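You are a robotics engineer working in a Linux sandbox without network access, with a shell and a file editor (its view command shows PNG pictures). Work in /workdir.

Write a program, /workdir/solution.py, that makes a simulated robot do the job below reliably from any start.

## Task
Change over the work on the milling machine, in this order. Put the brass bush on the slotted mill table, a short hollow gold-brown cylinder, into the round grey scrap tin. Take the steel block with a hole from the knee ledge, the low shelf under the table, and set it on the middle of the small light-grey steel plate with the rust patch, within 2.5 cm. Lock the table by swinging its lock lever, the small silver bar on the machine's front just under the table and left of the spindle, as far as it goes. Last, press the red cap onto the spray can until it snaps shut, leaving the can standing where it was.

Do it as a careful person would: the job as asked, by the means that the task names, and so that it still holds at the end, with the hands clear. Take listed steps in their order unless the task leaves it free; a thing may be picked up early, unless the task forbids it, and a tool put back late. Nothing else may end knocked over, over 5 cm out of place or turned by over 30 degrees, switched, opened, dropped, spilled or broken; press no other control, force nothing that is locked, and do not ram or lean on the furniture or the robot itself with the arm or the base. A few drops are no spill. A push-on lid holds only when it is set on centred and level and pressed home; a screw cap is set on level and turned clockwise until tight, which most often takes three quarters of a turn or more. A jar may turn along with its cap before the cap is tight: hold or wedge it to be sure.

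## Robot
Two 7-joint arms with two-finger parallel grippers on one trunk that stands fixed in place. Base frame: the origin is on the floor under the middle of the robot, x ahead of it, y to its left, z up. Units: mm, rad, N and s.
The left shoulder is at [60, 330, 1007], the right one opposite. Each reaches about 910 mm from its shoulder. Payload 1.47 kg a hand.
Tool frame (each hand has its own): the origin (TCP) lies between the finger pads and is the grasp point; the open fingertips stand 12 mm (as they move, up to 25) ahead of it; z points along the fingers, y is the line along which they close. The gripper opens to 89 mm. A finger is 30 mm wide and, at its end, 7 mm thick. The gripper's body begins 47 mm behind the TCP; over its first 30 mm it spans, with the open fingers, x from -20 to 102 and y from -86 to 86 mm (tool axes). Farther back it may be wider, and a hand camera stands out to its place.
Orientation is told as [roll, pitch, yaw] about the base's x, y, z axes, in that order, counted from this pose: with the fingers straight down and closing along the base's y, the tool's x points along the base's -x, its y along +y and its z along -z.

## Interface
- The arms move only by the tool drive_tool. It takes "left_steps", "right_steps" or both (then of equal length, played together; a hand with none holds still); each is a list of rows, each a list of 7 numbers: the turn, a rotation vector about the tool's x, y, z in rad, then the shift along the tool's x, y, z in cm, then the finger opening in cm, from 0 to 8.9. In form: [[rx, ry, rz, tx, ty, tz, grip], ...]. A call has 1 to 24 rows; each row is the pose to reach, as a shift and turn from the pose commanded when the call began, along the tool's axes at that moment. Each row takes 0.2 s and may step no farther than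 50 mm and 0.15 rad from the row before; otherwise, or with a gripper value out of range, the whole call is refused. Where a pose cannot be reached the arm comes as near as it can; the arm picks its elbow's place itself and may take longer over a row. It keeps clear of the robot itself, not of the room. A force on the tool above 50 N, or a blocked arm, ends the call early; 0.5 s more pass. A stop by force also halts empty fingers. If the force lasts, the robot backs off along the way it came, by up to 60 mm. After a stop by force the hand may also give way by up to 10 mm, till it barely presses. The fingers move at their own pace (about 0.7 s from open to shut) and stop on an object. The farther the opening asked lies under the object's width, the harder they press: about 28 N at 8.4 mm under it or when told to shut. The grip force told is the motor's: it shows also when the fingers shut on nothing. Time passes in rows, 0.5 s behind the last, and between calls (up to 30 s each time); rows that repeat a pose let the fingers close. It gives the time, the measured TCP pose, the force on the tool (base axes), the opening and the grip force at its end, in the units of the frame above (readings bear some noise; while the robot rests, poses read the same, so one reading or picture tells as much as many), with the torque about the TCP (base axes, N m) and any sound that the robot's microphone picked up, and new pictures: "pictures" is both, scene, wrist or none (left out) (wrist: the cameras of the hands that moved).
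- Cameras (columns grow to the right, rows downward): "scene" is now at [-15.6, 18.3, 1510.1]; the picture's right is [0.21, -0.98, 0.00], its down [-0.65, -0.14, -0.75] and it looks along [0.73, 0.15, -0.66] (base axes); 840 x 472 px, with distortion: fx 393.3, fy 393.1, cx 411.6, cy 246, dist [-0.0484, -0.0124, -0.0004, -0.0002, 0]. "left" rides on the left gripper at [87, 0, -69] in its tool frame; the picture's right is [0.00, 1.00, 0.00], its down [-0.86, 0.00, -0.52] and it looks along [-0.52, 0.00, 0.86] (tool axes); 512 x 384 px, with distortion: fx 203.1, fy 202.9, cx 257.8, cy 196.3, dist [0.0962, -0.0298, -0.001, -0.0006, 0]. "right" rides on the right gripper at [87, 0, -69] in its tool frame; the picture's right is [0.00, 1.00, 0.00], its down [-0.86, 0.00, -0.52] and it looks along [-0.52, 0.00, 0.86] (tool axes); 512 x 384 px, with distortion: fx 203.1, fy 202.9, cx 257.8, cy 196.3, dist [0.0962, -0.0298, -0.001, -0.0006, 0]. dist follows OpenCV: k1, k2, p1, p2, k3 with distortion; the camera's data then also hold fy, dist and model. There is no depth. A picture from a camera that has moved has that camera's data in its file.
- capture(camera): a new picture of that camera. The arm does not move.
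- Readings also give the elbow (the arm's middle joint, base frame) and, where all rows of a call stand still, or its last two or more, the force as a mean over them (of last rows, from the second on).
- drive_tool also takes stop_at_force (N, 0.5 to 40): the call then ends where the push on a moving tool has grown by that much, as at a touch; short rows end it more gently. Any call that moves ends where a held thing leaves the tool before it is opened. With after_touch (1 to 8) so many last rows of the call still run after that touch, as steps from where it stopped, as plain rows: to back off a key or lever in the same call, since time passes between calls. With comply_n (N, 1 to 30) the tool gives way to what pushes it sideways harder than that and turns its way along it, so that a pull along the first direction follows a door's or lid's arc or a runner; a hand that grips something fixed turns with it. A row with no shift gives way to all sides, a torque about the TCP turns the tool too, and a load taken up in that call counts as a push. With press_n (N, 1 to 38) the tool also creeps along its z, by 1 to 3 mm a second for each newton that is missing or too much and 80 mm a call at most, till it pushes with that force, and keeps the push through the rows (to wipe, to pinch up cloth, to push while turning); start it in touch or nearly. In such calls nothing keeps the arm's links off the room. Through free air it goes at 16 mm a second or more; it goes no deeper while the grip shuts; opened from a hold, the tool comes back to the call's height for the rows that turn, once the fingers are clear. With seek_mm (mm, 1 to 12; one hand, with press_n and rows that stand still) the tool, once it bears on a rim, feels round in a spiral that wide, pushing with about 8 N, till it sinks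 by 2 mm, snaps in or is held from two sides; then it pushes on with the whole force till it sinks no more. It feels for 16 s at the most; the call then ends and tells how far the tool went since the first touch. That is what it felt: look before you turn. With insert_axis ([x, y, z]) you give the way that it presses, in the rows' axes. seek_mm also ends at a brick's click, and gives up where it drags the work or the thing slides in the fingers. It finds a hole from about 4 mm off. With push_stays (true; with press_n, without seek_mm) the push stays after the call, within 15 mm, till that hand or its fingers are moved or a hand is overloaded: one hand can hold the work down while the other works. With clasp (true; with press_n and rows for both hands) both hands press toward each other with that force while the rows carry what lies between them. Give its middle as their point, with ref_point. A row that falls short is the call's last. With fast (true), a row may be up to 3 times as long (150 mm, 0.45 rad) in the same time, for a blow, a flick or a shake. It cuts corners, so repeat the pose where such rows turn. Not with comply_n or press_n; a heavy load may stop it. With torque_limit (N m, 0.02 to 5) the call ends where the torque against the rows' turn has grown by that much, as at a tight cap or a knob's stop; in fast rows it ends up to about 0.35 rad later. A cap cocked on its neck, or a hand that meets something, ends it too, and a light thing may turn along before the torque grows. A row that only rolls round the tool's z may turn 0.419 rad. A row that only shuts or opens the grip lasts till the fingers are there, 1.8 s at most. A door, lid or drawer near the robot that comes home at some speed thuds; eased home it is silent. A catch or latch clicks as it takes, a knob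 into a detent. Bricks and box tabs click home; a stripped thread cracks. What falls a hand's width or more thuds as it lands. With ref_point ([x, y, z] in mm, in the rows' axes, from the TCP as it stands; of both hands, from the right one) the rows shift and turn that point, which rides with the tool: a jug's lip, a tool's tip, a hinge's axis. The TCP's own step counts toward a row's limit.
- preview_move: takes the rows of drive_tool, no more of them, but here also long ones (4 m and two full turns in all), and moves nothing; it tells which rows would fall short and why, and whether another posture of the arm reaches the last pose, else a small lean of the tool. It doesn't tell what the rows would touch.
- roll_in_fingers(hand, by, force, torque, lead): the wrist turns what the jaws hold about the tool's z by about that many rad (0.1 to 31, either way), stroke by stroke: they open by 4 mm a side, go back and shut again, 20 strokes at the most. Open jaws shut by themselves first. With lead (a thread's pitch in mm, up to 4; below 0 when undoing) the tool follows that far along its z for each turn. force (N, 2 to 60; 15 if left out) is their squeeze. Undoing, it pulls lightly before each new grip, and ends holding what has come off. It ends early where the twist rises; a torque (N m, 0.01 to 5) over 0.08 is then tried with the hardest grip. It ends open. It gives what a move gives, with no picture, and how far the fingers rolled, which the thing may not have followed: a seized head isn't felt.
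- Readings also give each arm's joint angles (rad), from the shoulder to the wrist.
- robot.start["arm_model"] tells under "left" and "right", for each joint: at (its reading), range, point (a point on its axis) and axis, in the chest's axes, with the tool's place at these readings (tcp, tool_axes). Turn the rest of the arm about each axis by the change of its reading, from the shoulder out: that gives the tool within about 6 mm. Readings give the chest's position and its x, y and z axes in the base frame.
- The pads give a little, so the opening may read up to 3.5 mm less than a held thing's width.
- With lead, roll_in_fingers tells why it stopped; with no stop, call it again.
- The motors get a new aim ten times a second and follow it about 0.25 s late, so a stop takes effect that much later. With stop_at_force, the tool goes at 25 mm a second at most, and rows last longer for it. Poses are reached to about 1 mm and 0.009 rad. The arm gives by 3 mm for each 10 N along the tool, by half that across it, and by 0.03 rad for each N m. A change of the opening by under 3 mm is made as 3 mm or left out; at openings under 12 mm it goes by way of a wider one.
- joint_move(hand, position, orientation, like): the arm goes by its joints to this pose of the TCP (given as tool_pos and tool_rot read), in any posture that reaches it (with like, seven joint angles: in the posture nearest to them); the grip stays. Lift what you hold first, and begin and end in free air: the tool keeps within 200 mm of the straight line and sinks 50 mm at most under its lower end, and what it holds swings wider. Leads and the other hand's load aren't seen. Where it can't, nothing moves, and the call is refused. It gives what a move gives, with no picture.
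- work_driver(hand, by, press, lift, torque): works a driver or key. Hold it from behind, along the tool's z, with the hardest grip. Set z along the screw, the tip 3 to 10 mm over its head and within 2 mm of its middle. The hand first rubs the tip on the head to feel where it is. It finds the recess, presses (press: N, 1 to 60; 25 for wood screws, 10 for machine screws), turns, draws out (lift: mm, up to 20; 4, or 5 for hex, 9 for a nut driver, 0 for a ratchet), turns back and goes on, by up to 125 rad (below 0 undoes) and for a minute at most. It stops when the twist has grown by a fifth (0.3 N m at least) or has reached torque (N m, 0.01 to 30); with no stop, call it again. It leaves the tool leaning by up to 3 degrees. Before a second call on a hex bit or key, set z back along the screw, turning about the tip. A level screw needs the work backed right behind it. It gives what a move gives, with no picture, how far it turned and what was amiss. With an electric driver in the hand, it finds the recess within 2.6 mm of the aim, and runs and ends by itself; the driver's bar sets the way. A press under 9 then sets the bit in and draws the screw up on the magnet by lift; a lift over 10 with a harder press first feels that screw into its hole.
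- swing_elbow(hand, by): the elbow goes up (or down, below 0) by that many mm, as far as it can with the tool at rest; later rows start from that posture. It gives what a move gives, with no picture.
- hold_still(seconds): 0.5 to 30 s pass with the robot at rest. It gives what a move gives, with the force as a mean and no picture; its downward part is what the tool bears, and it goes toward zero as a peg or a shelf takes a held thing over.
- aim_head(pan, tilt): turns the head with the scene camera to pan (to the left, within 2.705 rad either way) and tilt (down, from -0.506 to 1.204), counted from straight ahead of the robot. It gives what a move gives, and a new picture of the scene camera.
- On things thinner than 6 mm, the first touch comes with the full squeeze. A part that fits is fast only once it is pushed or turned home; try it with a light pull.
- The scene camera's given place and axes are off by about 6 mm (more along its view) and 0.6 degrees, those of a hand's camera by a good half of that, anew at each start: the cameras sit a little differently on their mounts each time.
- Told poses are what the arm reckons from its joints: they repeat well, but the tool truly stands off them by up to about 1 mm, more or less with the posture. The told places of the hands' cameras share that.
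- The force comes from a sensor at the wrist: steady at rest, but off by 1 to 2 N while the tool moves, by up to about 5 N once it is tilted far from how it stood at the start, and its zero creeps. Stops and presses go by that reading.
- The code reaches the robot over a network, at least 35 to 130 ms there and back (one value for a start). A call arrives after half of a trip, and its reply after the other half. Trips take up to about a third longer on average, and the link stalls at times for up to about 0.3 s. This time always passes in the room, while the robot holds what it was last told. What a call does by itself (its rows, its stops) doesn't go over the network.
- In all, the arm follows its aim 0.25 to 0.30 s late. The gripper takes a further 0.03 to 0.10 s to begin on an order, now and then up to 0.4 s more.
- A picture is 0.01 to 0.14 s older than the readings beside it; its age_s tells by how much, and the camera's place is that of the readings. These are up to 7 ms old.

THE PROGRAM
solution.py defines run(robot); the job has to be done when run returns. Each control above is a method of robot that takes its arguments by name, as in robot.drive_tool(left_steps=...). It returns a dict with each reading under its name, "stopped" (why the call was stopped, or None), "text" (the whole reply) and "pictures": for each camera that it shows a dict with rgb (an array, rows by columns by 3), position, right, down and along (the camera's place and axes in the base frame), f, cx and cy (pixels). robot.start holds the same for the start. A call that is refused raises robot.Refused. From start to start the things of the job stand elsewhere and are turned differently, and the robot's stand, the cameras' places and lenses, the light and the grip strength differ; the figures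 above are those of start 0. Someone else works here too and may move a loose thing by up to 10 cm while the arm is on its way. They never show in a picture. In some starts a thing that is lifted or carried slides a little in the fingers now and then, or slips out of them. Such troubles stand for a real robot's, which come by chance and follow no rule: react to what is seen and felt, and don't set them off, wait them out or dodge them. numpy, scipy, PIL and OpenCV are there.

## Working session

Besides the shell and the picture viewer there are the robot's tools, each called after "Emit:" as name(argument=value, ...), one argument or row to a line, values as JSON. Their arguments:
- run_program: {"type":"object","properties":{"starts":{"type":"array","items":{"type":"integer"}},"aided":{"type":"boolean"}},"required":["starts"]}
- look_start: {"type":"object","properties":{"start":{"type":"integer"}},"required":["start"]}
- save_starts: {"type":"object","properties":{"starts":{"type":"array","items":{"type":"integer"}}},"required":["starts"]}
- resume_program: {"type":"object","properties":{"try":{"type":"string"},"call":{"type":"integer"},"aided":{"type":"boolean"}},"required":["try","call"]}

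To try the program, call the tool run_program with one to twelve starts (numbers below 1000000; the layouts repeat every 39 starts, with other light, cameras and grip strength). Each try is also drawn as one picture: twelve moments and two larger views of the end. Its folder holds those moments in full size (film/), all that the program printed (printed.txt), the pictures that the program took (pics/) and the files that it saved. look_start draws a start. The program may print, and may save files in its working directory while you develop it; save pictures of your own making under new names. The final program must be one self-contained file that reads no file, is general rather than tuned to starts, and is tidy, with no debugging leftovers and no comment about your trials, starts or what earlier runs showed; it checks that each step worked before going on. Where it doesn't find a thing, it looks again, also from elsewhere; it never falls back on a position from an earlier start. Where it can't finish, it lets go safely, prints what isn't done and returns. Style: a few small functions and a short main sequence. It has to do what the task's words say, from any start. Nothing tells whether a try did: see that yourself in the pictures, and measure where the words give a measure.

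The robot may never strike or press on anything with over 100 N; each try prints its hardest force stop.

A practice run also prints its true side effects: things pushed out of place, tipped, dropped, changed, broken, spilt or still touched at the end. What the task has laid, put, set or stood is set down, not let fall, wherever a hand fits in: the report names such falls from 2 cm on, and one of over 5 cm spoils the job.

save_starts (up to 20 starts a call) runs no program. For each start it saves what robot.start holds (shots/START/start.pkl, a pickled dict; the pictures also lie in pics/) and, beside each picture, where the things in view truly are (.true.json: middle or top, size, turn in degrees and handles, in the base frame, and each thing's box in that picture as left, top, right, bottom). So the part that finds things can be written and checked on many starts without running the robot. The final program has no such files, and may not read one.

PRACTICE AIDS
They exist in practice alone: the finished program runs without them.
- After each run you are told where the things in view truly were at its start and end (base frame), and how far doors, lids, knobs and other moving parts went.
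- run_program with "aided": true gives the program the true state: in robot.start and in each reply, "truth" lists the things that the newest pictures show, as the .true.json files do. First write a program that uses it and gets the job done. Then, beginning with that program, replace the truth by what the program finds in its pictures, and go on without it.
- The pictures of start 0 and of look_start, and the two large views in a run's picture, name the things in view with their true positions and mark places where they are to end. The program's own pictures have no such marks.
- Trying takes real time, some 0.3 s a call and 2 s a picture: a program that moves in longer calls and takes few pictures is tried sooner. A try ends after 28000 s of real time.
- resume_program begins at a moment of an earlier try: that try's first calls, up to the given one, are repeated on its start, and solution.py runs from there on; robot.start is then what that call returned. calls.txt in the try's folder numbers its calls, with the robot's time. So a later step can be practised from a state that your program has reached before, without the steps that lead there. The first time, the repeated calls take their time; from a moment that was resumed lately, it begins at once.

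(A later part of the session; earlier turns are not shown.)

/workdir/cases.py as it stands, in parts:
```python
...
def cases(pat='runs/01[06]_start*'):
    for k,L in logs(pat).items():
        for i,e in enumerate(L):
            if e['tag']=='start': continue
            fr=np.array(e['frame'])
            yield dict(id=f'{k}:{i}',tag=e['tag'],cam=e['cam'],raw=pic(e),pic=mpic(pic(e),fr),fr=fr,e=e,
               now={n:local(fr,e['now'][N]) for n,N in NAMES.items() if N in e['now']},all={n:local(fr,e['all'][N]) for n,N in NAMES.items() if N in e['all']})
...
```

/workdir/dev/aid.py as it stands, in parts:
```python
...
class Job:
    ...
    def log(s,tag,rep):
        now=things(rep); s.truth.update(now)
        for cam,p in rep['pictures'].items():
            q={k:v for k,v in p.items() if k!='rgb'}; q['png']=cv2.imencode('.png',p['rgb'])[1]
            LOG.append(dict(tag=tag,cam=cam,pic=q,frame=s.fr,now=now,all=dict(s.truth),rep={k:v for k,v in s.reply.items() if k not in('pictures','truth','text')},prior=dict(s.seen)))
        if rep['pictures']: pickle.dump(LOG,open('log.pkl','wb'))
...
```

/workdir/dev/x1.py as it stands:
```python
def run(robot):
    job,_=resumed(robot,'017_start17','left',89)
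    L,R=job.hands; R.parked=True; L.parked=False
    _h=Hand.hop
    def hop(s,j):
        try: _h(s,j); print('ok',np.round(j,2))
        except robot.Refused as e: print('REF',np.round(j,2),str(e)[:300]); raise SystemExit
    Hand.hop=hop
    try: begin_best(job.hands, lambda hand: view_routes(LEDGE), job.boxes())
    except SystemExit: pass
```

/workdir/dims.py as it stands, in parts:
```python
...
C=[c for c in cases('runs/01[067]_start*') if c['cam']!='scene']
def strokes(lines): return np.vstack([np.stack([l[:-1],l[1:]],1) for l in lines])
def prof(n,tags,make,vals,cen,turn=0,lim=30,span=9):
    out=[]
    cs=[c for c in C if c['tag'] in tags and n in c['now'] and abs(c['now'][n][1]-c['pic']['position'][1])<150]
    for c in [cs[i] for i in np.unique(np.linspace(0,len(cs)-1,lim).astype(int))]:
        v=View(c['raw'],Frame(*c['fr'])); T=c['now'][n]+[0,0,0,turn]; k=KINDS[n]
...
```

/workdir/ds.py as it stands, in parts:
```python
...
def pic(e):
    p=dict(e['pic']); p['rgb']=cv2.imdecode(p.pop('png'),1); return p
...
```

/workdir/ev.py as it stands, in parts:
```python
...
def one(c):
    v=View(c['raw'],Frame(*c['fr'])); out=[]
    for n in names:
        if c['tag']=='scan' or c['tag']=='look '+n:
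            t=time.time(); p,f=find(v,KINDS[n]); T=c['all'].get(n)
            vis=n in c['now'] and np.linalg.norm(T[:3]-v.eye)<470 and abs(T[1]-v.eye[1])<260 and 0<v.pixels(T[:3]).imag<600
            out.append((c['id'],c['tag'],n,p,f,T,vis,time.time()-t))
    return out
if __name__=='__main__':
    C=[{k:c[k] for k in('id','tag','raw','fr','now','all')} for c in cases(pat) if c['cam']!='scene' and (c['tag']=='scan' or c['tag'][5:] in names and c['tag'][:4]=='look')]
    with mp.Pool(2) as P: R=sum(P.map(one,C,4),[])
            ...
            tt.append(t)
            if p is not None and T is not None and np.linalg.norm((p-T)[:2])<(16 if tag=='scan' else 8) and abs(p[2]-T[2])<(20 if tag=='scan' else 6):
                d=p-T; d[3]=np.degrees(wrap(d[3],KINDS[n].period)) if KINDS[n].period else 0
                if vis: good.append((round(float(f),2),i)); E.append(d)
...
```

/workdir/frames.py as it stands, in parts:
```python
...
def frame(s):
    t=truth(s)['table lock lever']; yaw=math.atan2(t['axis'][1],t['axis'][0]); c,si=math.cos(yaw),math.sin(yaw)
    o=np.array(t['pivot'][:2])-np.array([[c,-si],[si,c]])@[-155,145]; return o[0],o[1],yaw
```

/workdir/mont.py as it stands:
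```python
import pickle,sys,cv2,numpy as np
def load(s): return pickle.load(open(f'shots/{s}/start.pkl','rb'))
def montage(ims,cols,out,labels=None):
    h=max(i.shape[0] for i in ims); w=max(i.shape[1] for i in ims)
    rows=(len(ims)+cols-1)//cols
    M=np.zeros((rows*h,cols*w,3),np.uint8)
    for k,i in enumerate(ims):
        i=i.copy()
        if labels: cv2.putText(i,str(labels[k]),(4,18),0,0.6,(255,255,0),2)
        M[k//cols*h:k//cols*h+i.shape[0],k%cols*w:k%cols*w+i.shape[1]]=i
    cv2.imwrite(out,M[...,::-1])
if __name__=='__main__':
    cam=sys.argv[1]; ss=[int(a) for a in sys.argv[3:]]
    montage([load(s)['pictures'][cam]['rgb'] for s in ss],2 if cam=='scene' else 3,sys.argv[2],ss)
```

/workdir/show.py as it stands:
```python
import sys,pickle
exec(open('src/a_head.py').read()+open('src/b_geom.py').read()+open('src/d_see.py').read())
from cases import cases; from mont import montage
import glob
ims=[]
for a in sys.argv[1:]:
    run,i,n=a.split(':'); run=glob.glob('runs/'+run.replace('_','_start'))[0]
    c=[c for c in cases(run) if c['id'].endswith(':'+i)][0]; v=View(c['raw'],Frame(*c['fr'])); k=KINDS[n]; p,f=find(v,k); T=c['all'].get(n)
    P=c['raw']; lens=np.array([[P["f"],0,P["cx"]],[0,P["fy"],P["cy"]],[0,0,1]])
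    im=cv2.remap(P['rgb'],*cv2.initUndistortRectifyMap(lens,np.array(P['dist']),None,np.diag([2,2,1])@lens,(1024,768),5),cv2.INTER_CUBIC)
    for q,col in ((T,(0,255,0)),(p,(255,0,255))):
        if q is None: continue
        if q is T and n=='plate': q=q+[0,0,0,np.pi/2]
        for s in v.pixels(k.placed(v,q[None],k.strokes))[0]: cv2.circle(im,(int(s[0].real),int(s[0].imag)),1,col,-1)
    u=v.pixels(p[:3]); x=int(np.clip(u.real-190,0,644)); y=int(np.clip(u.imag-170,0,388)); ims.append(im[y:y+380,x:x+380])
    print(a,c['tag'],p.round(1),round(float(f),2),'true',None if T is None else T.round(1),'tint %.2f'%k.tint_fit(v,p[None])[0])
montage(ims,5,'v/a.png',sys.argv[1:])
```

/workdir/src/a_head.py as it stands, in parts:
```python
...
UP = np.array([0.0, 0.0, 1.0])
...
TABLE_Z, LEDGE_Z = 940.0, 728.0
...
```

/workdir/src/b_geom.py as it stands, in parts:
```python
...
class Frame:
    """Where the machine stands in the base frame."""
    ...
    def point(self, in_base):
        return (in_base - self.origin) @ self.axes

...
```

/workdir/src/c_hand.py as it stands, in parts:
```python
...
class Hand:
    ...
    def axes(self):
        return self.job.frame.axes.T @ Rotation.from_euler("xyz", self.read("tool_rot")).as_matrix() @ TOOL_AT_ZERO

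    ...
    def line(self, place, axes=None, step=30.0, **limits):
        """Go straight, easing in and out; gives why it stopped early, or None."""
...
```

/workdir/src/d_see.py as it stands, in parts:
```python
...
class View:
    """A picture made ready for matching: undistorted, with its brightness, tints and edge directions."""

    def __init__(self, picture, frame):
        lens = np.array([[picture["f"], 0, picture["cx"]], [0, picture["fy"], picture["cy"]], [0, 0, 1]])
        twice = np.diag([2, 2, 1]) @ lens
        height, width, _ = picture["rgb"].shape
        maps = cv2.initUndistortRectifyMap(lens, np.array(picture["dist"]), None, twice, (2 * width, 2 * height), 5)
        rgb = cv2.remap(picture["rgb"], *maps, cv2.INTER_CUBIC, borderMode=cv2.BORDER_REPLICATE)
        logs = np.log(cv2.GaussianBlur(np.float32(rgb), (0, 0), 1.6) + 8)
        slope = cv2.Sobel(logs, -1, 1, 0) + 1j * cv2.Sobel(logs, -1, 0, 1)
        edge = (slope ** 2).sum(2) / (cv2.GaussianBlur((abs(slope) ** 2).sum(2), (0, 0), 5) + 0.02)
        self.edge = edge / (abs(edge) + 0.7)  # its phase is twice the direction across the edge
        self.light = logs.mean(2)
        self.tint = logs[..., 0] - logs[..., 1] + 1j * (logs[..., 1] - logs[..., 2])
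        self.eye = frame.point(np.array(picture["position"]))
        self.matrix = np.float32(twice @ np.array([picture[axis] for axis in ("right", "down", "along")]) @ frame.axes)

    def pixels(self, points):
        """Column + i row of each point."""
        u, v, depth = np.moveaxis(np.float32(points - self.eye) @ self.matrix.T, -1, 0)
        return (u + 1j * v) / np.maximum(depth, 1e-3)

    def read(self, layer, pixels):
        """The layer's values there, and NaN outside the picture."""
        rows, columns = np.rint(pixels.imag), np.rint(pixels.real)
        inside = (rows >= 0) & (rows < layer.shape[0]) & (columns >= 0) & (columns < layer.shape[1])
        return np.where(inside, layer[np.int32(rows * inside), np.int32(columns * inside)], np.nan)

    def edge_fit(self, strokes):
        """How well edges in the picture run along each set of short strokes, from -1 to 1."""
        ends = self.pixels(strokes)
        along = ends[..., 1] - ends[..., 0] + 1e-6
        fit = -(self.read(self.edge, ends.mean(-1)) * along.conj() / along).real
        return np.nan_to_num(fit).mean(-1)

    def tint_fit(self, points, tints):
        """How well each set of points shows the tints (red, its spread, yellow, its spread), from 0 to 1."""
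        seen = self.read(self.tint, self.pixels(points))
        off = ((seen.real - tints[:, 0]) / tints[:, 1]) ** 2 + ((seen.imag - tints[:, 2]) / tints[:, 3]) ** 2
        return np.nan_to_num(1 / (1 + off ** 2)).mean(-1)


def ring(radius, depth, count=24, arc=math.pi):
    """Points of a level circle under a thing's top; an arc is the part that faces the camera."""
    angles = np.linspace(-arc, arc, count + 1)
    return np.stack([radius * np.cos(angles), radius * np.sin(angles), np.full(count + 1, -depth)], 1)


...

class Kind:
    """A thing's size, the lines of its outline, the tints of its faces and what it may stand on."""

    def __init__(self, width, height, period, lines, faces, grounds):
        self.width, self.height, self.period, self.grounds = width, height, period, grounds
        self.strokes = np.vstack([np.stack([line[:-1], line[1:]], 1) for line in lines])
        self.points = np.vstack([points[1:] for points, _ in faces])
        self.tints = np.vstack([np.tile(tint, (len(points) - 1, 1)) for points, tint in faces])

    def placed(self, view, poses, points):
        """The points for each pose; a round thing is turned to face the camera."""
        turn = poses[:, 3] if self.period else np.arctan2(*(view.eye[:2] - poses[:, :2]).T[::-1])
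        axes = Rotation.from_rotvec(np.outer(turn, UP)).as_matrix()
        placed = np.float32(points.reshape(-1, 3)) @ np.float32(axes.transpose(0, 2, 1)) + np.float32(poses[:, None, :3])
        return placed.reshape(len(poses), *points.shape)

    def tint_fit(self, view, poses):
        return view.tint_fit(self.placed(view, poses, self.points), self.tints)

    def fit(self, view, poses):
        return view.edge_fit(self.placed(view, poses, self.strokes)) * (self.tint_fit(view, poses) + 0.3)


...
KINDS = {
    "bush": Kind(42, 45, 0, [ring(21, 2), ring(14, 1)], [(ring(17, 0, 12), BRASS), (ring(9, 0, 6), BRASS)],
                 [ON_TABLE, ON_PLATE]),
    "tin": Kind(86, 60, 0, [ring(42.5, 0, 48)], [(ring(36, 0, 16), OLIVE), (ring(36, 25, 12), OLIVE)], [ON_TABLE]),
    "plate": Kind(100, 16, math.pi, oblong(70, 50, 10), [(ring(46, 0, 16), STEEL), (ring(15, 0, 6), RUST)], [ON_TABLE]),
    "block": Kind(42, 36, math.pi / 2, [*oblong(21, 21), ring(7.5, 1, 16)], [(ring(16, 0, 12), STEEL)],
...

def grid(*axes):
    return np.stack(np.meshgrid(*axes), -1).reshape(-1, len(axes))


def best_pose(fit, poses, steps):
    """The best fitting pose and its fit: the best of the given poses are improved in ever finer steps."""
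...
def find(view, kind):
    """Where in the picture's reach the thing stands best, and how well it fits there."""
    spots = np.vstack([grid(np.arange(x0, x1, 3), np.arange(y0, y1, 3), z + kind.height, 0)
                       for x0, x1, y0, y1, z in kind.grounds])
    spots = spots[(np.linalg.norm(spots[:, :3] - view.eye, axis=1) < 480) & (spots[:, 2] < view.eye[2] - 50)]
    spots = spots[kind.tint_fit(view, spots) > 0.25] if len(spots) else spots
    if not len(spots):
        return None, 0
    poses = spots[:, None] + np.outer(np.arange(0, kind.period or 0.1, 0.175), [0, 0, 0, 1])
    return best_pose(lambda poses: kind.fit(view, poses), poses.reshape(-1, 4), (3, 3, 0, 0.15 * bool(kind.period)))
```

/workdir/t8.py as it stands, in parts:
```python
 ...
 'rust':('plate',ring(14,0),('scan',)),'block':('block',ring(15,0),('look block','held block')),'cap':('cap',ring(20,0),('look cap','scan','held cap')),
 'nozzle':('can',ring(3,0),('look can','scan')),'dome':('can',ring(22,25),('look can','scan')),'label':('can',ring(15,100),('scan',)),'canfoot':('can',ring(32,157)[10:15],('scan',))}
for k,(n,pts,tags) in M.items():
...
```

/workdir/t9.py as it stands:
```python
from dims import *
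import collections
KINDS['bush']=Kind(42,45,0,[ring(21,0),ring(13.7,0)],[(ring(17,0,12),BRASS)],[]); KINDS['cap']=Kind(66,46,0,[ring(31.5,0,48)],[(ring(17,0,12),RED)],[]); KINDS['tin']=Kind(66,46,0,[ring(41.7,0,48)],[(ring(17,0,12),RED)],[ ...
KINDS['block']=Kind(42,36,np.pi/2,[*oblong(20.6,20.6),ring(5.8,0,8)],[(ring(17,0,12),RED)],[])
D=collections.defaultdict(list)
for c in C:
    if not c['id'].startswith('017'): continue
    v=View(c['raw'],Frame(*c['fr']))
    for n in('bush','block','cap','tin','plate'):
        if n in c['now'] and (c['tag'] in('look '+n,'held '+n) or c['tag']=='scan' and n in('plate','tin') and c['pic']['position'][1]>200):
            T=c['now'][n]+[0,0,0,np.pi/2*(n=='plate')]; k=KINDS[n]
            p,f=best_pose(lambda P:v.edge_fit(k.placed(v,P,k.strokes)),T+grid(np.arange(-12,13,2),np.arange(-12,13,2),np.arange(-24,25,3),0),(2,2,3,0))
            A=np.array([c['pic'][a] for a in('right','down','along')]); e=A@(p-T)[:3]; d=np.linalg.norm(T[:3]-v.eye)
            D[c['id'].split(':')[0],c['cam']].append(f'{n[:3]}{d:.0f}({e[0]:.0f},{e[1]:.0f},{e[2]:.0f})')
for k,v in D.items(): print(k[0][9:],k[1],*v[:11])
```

View /workdir/v/a.png

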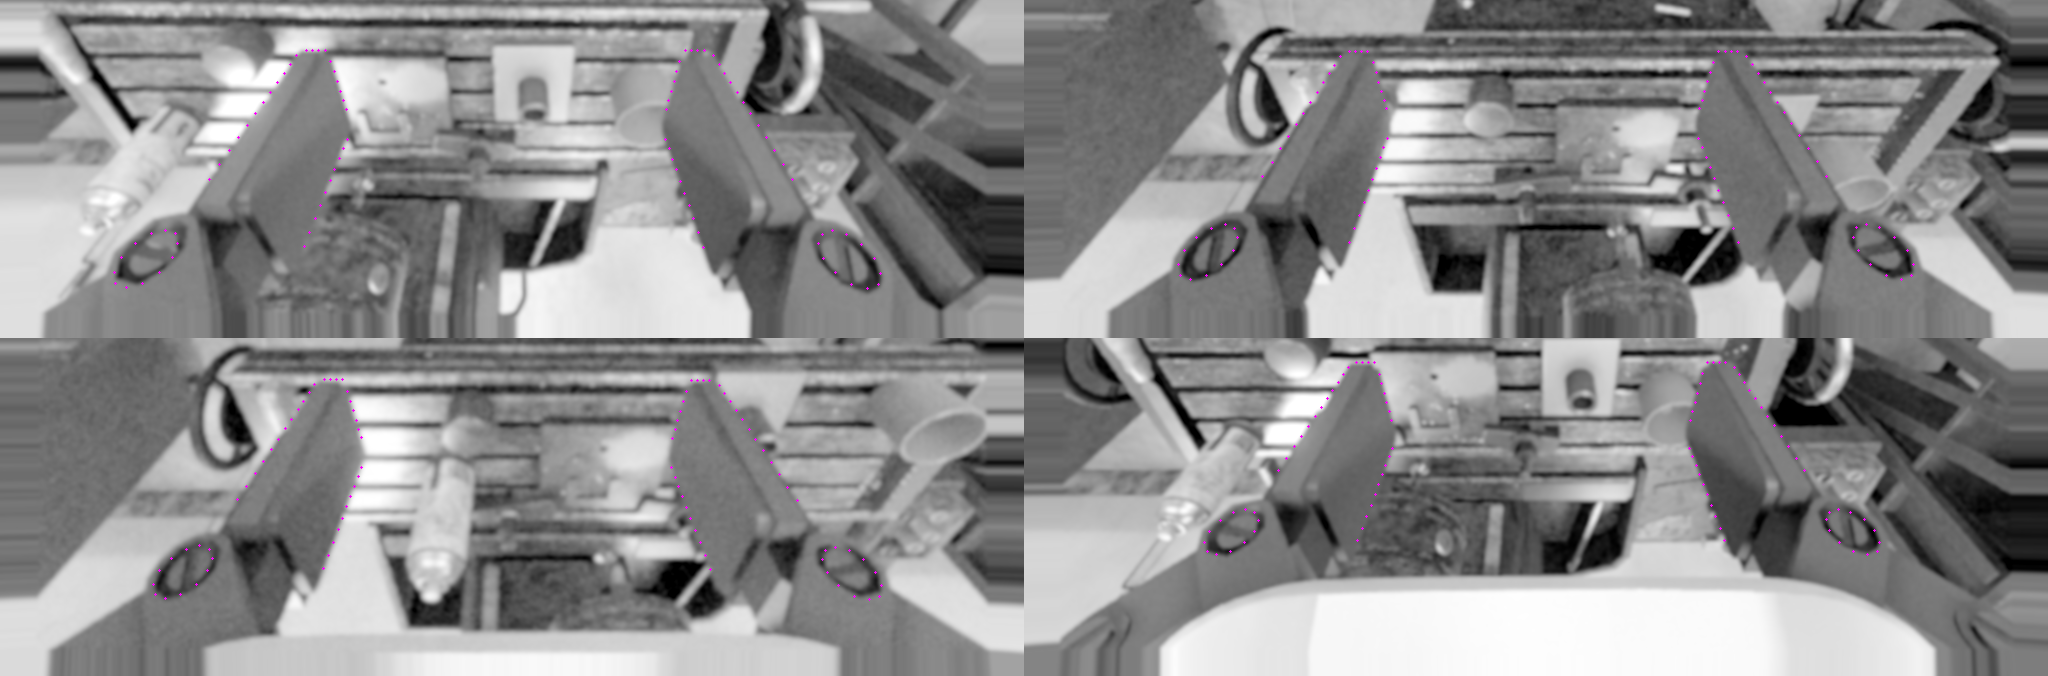

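```bash
cd /workdir && python - <<'EOF'
p='src/d_see.py'; s=open(p).read()
s=s.replace('''    def __init__(self, picture, frame):''','''    def __init__(self, picture, frame, eye_error=0):''')
s=s.replace('''        rgb = cv2.remap(picture["rgb"], *maps, cv2.INTER_CUBIC, borderMode=cv2.BORDER_REPLICATE)
        logs = np.log(cv2.GaussianBlur(np.float32(rgb), (0, 0), 1.6) + 8)
''','''        rgb = cv2.remap(np.float32(picture["rgb"]), *maps, cv2.INTER_LINEAR, borderValue=[np.nan] * 3)
        logs = np.log(cv2.GaussianBlur(rgb, (9, 9), 1.4) + 8)
''')
s=s.replace("(cv2.GaussianBlur((abs(slope) ** 2).sum(2), (0, 0), 5) + 0.02)","(cv2.GaussianBlur(np.nan_to_num(abs(slope) ** 2).sum(2), (0, 0), 5) + 0.02)")
s=s.replace('frame.point(np.array(picture["position"]))','frame.point(np.array(picture["position"])) + eye_error')
s=s.replace("self.strokes = np.vstack([np.stack([line[:-1], line[1:]], 1) for line in lines])","self.strokes = strokes(lines)")
s=s.replace('''class Kind:''','''def strokes(lines):
    return np.vstack([np.stack([line[:-1], line[1:]], 1) for line in lines])


class Kind:''')
s+='''

def camera_error(view, hand):
    """How far a hand's camera sits off its told place, in the tool frame, by where it shows the open fingers."""
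    finger = strokes([np.linspace((15, 51.3, 9), (15, 52.7, -25), 13), np.linspace((15, 45, 11), (15, 51.3, 11), 5),
                      np.linspace((11, 44.5, 11), (-11, 44.5, 11), 7), np.linspace((-15, 44.5, 7), (-15, 44.5, -23), 11),
                      ring(3.8, 0, 12)[:, ::-1] + (17, 52.6, -35.4)])
    fingers = np.vstack([finger, finger * (1, -1, 1)])
    return best_pose(lambda errors: view.edge_fit((fingers - errors[:, None, None]) @ hand.axes.T + hand.place),
                     grid(*[np.arange(-14.0, 15)] * 3), (1, 1, 1))[0]
'''
open(p,'w').write(s)
s=open('cases.py').read()
s=s.replace("yield dict(id=f'{k}:{i}',","yield dict(id=f'{k}:{i}',run=k,")
s+='''
import types,os
from scipy.spatial.transform import Rotation
def fakehand(rep,cam,frame):
    return types.SimpleNamespace(place=frame.point(np.array(rep[cam+'_tool_pos'])),axes=frame.axes.T@Rotation.from_euler('xyz',rep[cam+'_tool_rot']).as_matrix()@np.diag([-1.,1,-1]))
def calibrated(pat,ns):
    """cases with 'err' (eye error in the machine frame) and 'hand'"""
    cal=pickle.load(open('v/cal.pkl','rb')) if os.path.exists('v/cal.pkl') else {}
    for k,L in logs(pat).items():
        for e in L[:3]:
            if e['cam']!='scene' and (k,e['cam']) not in cal:
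                F=ns['Frame'](*e['frame']); cal[k,e['cam']]=ns['camera_error'](ns['View'](pic(e),F),fakehand(e['rep'],e['cam'],F))
    pickle.dump(cal,open('v/cal.pkl','wb'))
    for c in cases(pat):
        if c['cam']=='scene': continue
        c['hand']=fakehand(c['e']['rep'],c['cam'],ns['Frame'](*c['fr'])); c['err']=c['hand'].axes@cal[c['run'],c['cam']]; c['prior']=c['e']['prior']; c['rep']=c['e']['rep']; del c['e']
        yield c
'''
open('cases.py','w').write(s)
for f in('dims.py','t9.py','ev.py','show.py'):
    s=open(f).read().replace("View(c['raw'],Frame(*c['fr']))","View(c['raw'],Frame(*c['fr']),c['err'])").replace("from cases import cases","from cases import calibrated\ncases=lambda pat:calibrated(pat,globals())").replace("('id','tag','raw','fr','now','all')","('id','tag','raw','fr','now','all','err')")
    open(f,'w').write(s)
EOF
sed -i "s/for k,v in D.items(): print.*/for k,v in list(D.items())[:9]: print(k[0][9:],k[1],*v[:11])/" t9.py; time python t9.py
```

```text
10 left tin296(3,-1,-12) pla331(-2,-0,3) bus143(-1,1,1) bus150(-1,1,2) bus102(-1,2,2) tin149(-2,0,5) bus101(-2,1,2) tin152(-2,1,5) bus154(-1,1,1) tin296(-4,-1,-0) pla331(-2,-0,3)
10 right blo168(0,-1,-5) blo168(0,-0,-6) blo108(1,0,1) pla191(-1,0,0) blo109(0,1,1) pla204(1,0,0) blo168(0,0,0) cap160(2,1,-2) cap101(2,4,10) cap101(1,2,6) cap155(1,0,6)
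12 left tin330(5,2,-19) pla359(-2,-0,-5) bus158(-1,1,2) bus110(0,1,1) tin158(-1,0,5) bus111(-0,1,2) tin161(-1,1,5) bus164(-1,0,1) tin330(-9,-2,16) pla359(-3,-0,-4)
12 right blo168(0,-0,-0) blo102(1,-0,5) pla194(2,0,2) blo102(2,2,5) pla199(2,0,3) blo163(2,3,6) cap156(2,-0,-0) cap95(1,5,13) cap94(2,6,15) cap150(2,1,9)
13 left tin317(5,1,-17) pla354(-1,-2,-4) bus153(1,0,3) bus105(1,0,2) tin150(1,-0,4) bus105(1,1,1) tin154(0,1,5) bus157(0,-0,-1) tin317(-5,-2,14) pla354(-1,-2,-5) tin317(-4,-2,13)
13 right blo159(-1,-0,-3) blo158(-1,-0,-4) blo99(-0,-0,5) pla180(-1,-1,3) blo99(-0,0,3) pla195(-4,-0,-2) blo159(-1,0,5) cap152(-1,-0,-1) cap91(-2,6,13) cap91(-2,4,11) cap145(-1,0,8)
14 left tin369(4,8,-19) pla368(-3,0,-5) bus165(-2,1,4) bus116(-2,1,3) tin165(-2,1,6) bus117(-2,2,2) tin167(-3,2,8) bus170(-1,1,1) tin370(-6,1,1) pla368(-3,1,-3) cap167(-1,2,1)
14 right blo181(-1,1,2) blo114(0,2,5) pla208(1,-1,-0) blo114(1,1,3) pla207(1,3,28) blo172(-0,3,7)
15 left tin341(2,5,-16) pla364(-3,-1,-3) bus160(-2,1,4) tin341(2,4,-15) pla364(-3,-1,-2) bus160(-2,1,1) bus111(-2,1,2) tin159(-2,-0,6) bus111(-2,0,2) tin162(-2,1,7) bus164(-2,0,1)<string>:234: RuntimeWarning: invalid value encountered in divide

real	0m54.671s
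user	0m54.779s
sys	0m1.084s
```

```bash
cd /workdir && cat > t10.py <<'EOF'
from dims import *
from mont import montage
import warnings; warnings.simplefilter('ignore')
k=KINDS['can']; ims=[]
cs=[c for c in C if c['tag']=='scan' and 'can' in c['now'] and c['pic']['position'][1]<0]
for c in cs[::2][:9]:
    v=View(c['raw'],Frame(*c['fr']),c['err']); T=c['now']['can']; d=T[:2]-v.eye[:2]; d/=np.linalg.norm(d); side=np.array([d[1],-d[0],0])
    P=T[:3]+np.arange(-45,45,.4)[None,:,None]*side+np.arange(20,-200,-.4)[:,None,None]*UP
    im=cv2.cvtColor(np.uint8(np.clip(np.nan_to_num(v.read(v.light,v.pixels(P))-3)*100,0,255)),cv2.COLOR_GRAY2RGB)
    for z in range(0,170,10): cv2.line(im,(0,int((20+z)/.4)),(8,int((20+z)/.4)),(255,255,0),1); cv2.putText(im,str(z),(10,int((20+z)/.4)+4),0,.35,(255,255,0),1)
    ims.append(im)
montage(ims,9,'v/a.png')
for tag in('look can','scan'):
    cs=[c for c in C if c['tag']==tag and 'can' in c['now'] and c['pic']['position'][1]<0]
    rs=np.arange(4,36,1.); ds=np.arange(-2,56,2.); A=np.zeros((len(ds),len(rs)))
    for c in cs:
        v=View(c['raw'],Frame(*c['fr']),c['err']); T=c['now']['can']
        P=T+grid(np.arange(-4,4.1,1),np.arange(-4,4.1,1),0,0); T=P[v.edge_fit(k.placed(v,P,strokes([ring(7.5,1),ring(15,14),ring(32,39)]))).argmax()]
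        A+=[[v.edge_fit(k.placed(v,T[None],strokes([ring(r,d,32)])))[0] for r in rs] for d in ds]
    A/=len(cs); from scipy.ndimage import maximum_filter
    print(tag,len(cs),[(rs[j].item(),ds[i].item(),round(A[i,j].item(),2)) for i,j in zip(*np.where((A==maximum_filter(A,3))&(A>.22)))])
EOF
python t10.py
```

```text
look can 18 [(8.0, 2.0, 0.56), (16.0, 4.0, 0.27), (13.0, 10.0, 0.48), (24.0, 18.0, 0.32), (25.0, 28.0, 0.27), (32.0, 34.0, 0.27), (31.0, 38.0, 0.25)]
scan 20 [(8.0, 2.0, 0.38), (16.0, 12.0, 0.3), (13.0, 18.0, 0.23), (25.0, 20.0, 0.25), (32.0, 34.0, 0.31), (27.0, 42.0, 0.27), (23.0, 46.0, 0.3)]
```

View /workdir/v/a.png

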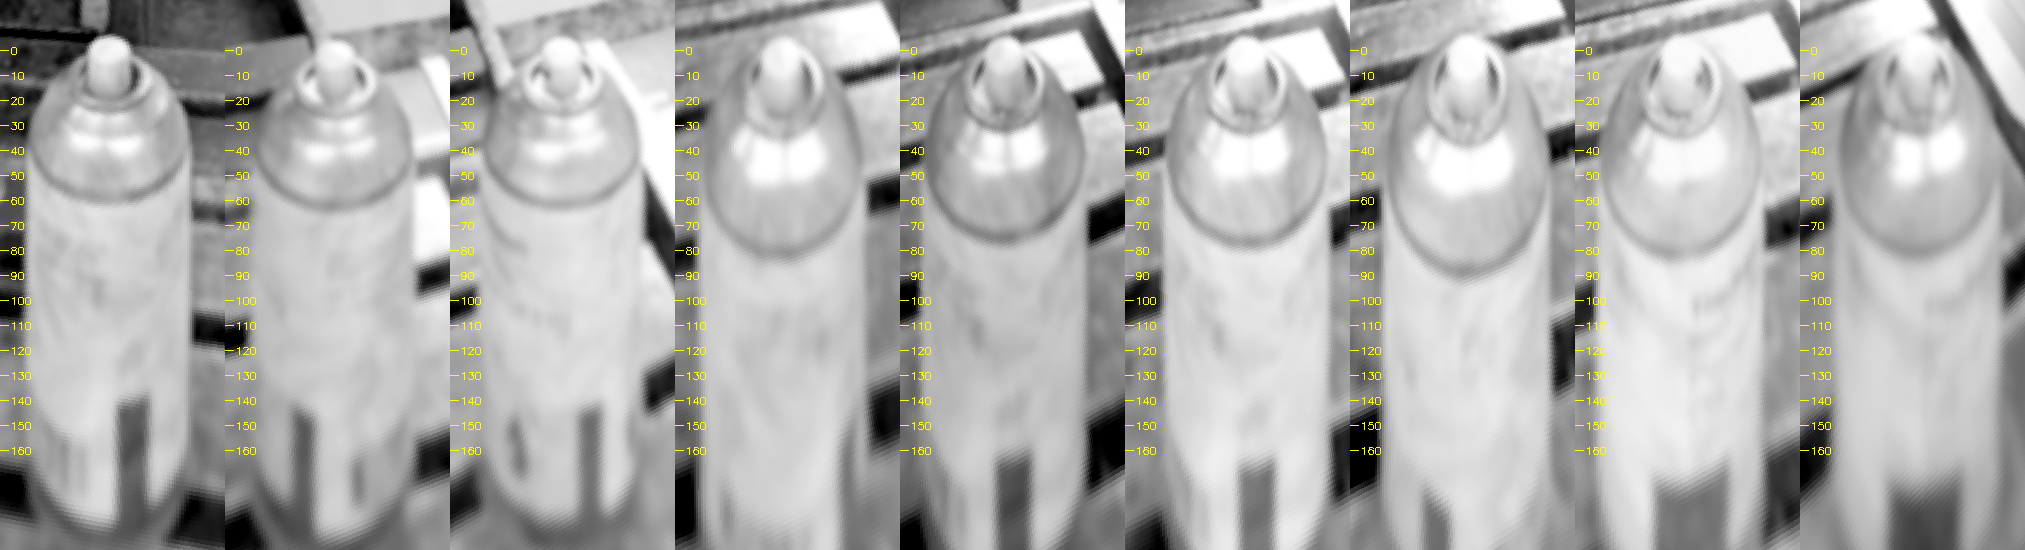

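```bash
cd /workdir && python - <<'EOF'
p='src/d_see.py'; s=open(p).read()
a=s.index("    def tint_fit(self, points, tints)"); b=s.index("def grid(")
s=s[:a]+'''    def tint_fit(self, points, tint):
        """How well each set of points shows a tint (redness, its spread, yellowness, its spread), from 0 to 1."""
        seen = self.read(self.tint, self.pixels(points))
        off = ((seen.real - tint[0]) / tint[1]) ** 2 + ((seen.imag - tint[2]) / tint[3]) ** 2
        return np.nan_to_num(1 / (1 + off ** 2)).mean(-1)


def strokes(*corners, count):
    """Short strokes, as pairs of points, along the straight lines through the corners."""
    points = np.vstack([np.linspace(a, b, count + 1)[:-1] for a, b in itertools.pairwise(corners)] + [corners[-1]])
    return np.stack([points[:-1], points[1:]], 1)


def ring(radius, depth, count=24, arc=math.pi):
    """Strokes round a level circle under a thing's top; an arc is the part that faces the camera."""
    return strokes(*[(radius * math.cos(a), radius * math.sin(a), -depth) for a in np.linspace(-arc, arc, count + 1)],
                   count=1)


def mirrored(line, axis):
    return np.vstack([line, line * np.where(np.arange(3) == axis, -1, 1)])


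def sides(half_x, half_y, count):
    """The two pairs of opposite sides of a rectangle."""
    return [mirrored(strokes((-half_x, half_y, 0), (half_x, half_y, 0), count=count), 1),
            mirrored(strokes((half_x, -half_y, 0), (half_x, half_y, 0), count=count), 0)]


@dataclass
class Kind:
    """What a thing looks like, from the middle of its top."""
    width: float
    height: float
    period: float   # of its symmetry; 0 if it is round
    grounds: list   # x from, to, y from, to and z of what it may stand on
    lines: list     # sets of strokes, each of which has to show as edges
    faces: list     # (strokes, tint) that have to show; the first does not depend on the turn

    def placed(self, view, poses, points):
        """The points for each pose; a round thing is turned to face the camera."""
        turn = poses[:, 3] if self.period else np.arctan2(*(view.eye[:2] - poses[:, :2]).T[::-1])
        axes = np.float32(Rotation.from_rotvec(np.outer(-turn, UP)).as_matrix())
        placed = np.float32(points.reshape(-1, 3)) @ axes + np.float32(poses[:, None, :3])
        return placed.reshape(len(poses), *points.shape)

    def tint_fits(self, view, poses):
        return (view.tint_fit(self.placed(view, poses, points[:, 0]), tint) for points, tint in self.faces)

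    def fit(self, view, poses):
        edges = [view.edge_fit(self.placed(view, poses, line)) for line in self.lines]
        return gmean(np.maximum(edges, 0.01)) * gmean(np.array(list(self.tint_fits(view, poses))) + 0.05)


BRASS, RUST, RED = (0.25, 0.11, 0.6, 0.3), (0.26, 0.2, 0.25, 0.18), (1.05, 0.5, 0.17, 0.2)
STEEL, OLIVE, CREAM = (0, 0.09, 0.01, 0.08), (0.015, 0.065, 0.19, 0.07), (0.05, 0.08, 0.14, 0.1)
ON_TABLE, ON_PLATE, ON_CAN = ((-170, 110, -400, 450, z) for z in (TABLE_Z, TABLE_Z + 16, TABLE_Z + 130))
ON_LEDGE = (-277, -150, -168, 164, LEDGE_Z)
KINDS = {
    "cap": Kind(66, 46, 0, [ON_TABLE, ON_PLATE, ON_CAN], [ring(32, 4, 36)], [(ring(28, 2, 16), RED)]),
    "can": Kind(66, 161, 0, [ON_TABLE],
                [np.vstack([ring(8, 2, 16), ring(13, 10, 12), ring(16, 12, 12)]),
                 np.vstack([ring(32, 34, 32), mirrored(strokes((5, 32, -40), (5, 32, -150), count=8), 1)])],
                [(np.vstack([ring(3, 0, 4), ring(22, 24, 8)]), CREAM), (ring(32.5, 155, 8, 0.9), RED)]),
    "bush": Kind(42, 45, 0, [ON_TABLE, ON_PLATE], [ring(21, 2), ring(13.8, 1)], [(ring(17, 0, 12), BRASS)]),
    "tin": Kind(86, 60, 0, [ON_TABLE], [ring(42, 0, 48)], [(np.vstack([ring(37, 0, 16), ring(38, 25, 12)]), OLIVE)]),
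    "plate": Kind(100, 16, math.pi, [ON_TABLE], sides(70, 50, 12),
                  [(np.vstack([ring(10, 0, 4), ring(24, 0, 10)]), RUST), (np.vstack(sides(65, 45, 6)), STEEL)]),
    "block": Kind(42, 36, math.pi / 2, [ON_LEDGE, ON_TABLE, ON_PLATE], [*sides(20.8, 20.8, 8), ring(6, 2, 16)],
                  [(ring(16, 0, 12), STEEL)]),
}


'''+s[b:]
s=s.replace("spots[kind.tint_fit(view, spots) > 0.25]","spots[next(kind.tint_fits(view, spots)) > 0.25]")
a=s.index("    finger = strokes(["); b=s.index("    return best_pose(lambda errors")
s=s[:a]+'''    fingers = mirrored(np.vstack([
        strokes((15, 52.7, -25), (15, 51.3, 9), count=12), strokes((15, 45, 11), (15, 51.3, 11), count=4),
        strokes((11, 44.5, 11), (-11, 44.5, 11), count=6), strokes((-15, 44.5, 7), (-15, 44.5, -23), count=10),
        ring(3.8, 0, 12)[..., ::-1] + (17, 52.6, -35.4)]), 1)
'''+s[b:]
s=s.replace("self.edge = edge / (abs(edge) + 0.7)","self.edge = edge * (1 / (abs(edge) + 0.7))").replace("edge = (slope ** 2).sum(2) / (cv2","edge = np.nan_to_num(slope ** 2).sum(2) / (cv2")
open(p,'w').write(s)
p='src/a_head.py'; s=open(p).read(); s=s.replace("import Rotation\n","import Rotation\nfrom scipy.stats import gmean\n"); open(p,'w').write(s)
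s=open('show.py').read().replace("k.strokes","np.vstack(k.lines)").replace("'tint %.2f'%k.tint_fit(v,p[None])[0]","'tint',np.round(list(k.tint_fits(v,p[None])),2).ravel(),'edge',np.round([v.edge_fit(k.placed(v,p[None],l)) for l in k.lines],2).ravel()")
s=s.replace("print(a,","np.set_printoptions(suppress=True); print(a,")
open('show.py','w').write(s)
s=open('ev.py').read().replace("d=p-T; d[3]","d=p-T; d[3]+=np.pi/2*(n=='plate'); d[3]").replace("(16 if tag=='scan' else 8)","(14 if tag=='scan' else 6)").replace("'017_start","'")
s=s.replace("out.append((c['id'],","out.append((c['id'].replace('start',''),")
open('ev.py','w').write(s)
EOF
export OMP_NUM_THREADS=1 OPENBLAS_NUM_THREADS=1; time python ev.py 'runs/01[067]_start*' bush,tin,plate,block,cap,can
```

```text
scan      bush   n=26 t=0.0 fit [0.4  0.47] [(0.33, '017_5:8'), (0.35, '017_5:15')] | err mean [ 1.5  1.3 -0.2  0. ] max [11.2  8.4 16.   0. ]
      false [(0.31, '017_5:4', 'MISS'), (0.18, '017_5:3', ''), (0.17, '017_17:3', '')] misses [(0.31, '017_5:4')]
look bush bush   n=53 t=0.0 fit [0.66 0.73] [(0.65, '010_20:9'), (0.65, '010_7:4')] | err mean [-0.1  0.4  1.8  0. ] max [2.8 2.8 4.  0. ]
scan      tin    n=27 t=0.1 fit [0.28 0.52] [(0.27, '017_17:12'), (0.27, '017_17:14')] | err mean [-0.4  2.   0.   0. ] max [6.6 5.4 0.  0. ]
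      false [(0.42, '017_15:3', ''), (0.41, '017_15:6', ''), (0.39, '017_13:24', '')] misses []
look tin  tin    n=48 t=0.1 fit [0.29 0.37] [(0.25, '010_3:6'), (0.25, '017_17:7')] | err mean [-0.5  0.2  0.   0. ] max [2.7 4.1 0.  0. ]
scan      plate  n=27 t=1.5 fit [0.51 0.56] [(0.45, '017_17:4'), (0.5, '017_12:4')] | err mean [ 0.7  1.4  0.  -0. ] max [3.  3.  0.  0.9]
      false [(0.22, '017_10:25', ''), (0.21, '017_14:21', ''), (0.2, '017_14:3', '')] misses [(0.11, '017_7:12')]
look plateplate  n=21 t=1.6 fit [0.3 0.4] [(0.27, '017_14:15'), (0.29, '010_3:13')] | err mean [ 0.2 -0.7  0.  -0.1] max [5.5 3.  0.  1.3]
      false [(0.25, '010_7:16', 'MISS'), (0.25, '010_4:15', 'MISS'), (0.24, '016_59:13', 'MISS')] misses [(0.16, '010_1:15'), (0.2, '010_2:15'), (0.17, '010_20:15'), (0.14, '010_3:15'), (0.25, '010_4:15'), (0.25, '010_7:16'), (0.2, '016_10:19'), (0.17, '016_11:15')]
scan      block  n=11 t=0.6 fit [0.59 0.71] [(0.41, '017_5:16'), (0.59, '017_12:12')] | err mean [-0.3  0.4 -0.8  0.6] max [1.5 2.6 3.  1.1]
      false [(0.37, '017_5:25', ''), (0.3, '017_7:11', ''), (0.3, '017_5:15', '')] misses []
look blockblock  n=47 t=0.5 fit [0.53 0.67] [(0.38, '017_5:17'), (0.42, '016_5:11')] | err mean [-0.  -0.2 -0.3  0.3] max [2.  2.6 3.  2.8]
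      false [(0.6, '016_9:16', 'MISS'), (0.58, '017_12:18', 'MISS')] misses [(0.6, '016_9:16'), (0.58, '017_12:18')]
scan      cap    n=20 t=0.0 fit [0.51 0.55] [(0.5, '017_16:3'), (0.5, '017_5:3')] | err mean [1.6 0.8 1.  0. ] max [2.8 3.4 1.  0. ]
      false [(0.08, '017_17:4', ''), (0.08, '017_17:13', ''), (0.08, '017_17:12', '')] misses []
look cap  cap    n=36 t=0.1 fit [0.36 0.48] [(0.33, '016_9:24'), (0.34, '010_2:24')] | err mean [0.1 0.  0.5 0. ] max [3.  2.3 1.  0. ]
scan      can    n=20 t=0.2 fit [0.23 0.26] [(0.18, '017_7:21'), (0.19, '017_7:3')] | err mean [ 0.7  0.5 -0.2  0. ] max [3.8 3.3 1.  0. ]
      false [(0.08, '017_7:4', ''), (0.08, '017_10:4', ''), (0.07, '017_5:4', '')] misses []
look can  can    n=18 t=0.2 fit [0.28 0.34] [(0.26, '016_11:22'), (0.26, '016_8:22')] | err mean [-0.1 -0.1 -0.1  0. ] max [2.7 2.7 1.  0. ]
real	2m23.545s
user	4m36.860s
sys	0m0.590s
```

```bash
cd /workdir && python show.py 017_5:25:block 017_7:11:block 017_5:15:block 017_5:16:block 017_5:17:block 016_5:11:block 017_5:4:bush 017_5:3:bush 017_17:7:tin 010_3:6:tin 017_14:15:plate 010_3:13:plate 017_7:21:can 016_11:22:can 016_9:24:cap
```

```text
017_5:25:block scan [-62.2 123.4 976.    1.2] 0.37 true [-58.  146.  992.   -0.2] tint [0.76] edge [0.46 0.54 0.38]
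017_7:11:block scan [ 98.2 296.4 976.   -0. ] 0.3 true [-239.1  138.6  764.     3.3] tint [0.91] edge [0.32 0.77 0.12]
017_5:15:block scan [-10.1   3.6 976.    0. ] 0.3 true [-189.   144.   767.    -0.7] tint [0.75] edge [0.49 0.4  0.26]
017_5:16:block scan [-189.6  142.8  764.     0.9] 0.41 true [-189.   144.   767.    -0.7] tint [0.62] edge [0.55 0.69 0.61]
017_5:17:block look block [-189.5  142.6  764.     0.9] 0.38 true [-189.   144.   767.    -0.7] tint [0.61] edge [0.46 0.6  0.7 ]
016_5:11:block look block [-189.8  143.1  764.     0.9] 0.42 true [-189.   144.   767.    -0.7] tint [0.67] edge [0.52 0.62 0.64]
017_5:4:bush scan [-49.2 136.2 985.    0. ] 0.31 true [ -60.   146.  1001.    -1.6] tint [0.54] edge [0.39 0.7 ]
017_5:3:bush scan [ -89.3   91.1 1001.     0. ] 0.18 true [ -60.   146.  1001.    -1.6] tint [0.67] edge [0.2 0.3]
017_17:7:tin look tin [ -37.2  321.4 1000.     0. ] 0.25 true [ -38.   321.  1000.     3.1] tint [0.46] edge [0.49]
010_3:6:tin look tin [ -77.8  366.  1000.     0. ] 0.25 true [ -80.   364.  1000.    -1.6] tint [0.57] edge [0.41]
017_14:15:plate look plate [-59.  202.8 956.    0. ] 0.27 true [-60.  203.  956.   -1.6] tint [0.26 0.84] edge [0.52 0.52]
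010_3:13:plate look plate [-61.  214.7 956.    0. ] 0.29 true [-60.  216.  956.   -1.6] tint [0.6  0.49] edge [0.55 0.43]
017_7:21:can scan [  16. -302. 1101.    0.] 0.18 true [  18.2 -304.  1102.     2.2] tint [0.61 0.62] edge [0.22 0.31]
016_11:22:can look can [  53.  -200.7 1101.     0. ] 0.26 true [  52.  -200.  1101.    -2.6] tint [0.72 0.99] edge [0.47 0.18]
016_9:24:cap look cap [  38.8 -271.6 1116.     0. ] 0.33 true [  40.  -272.  1116.    -1.8] tint [0.87] edge [0.35]
```

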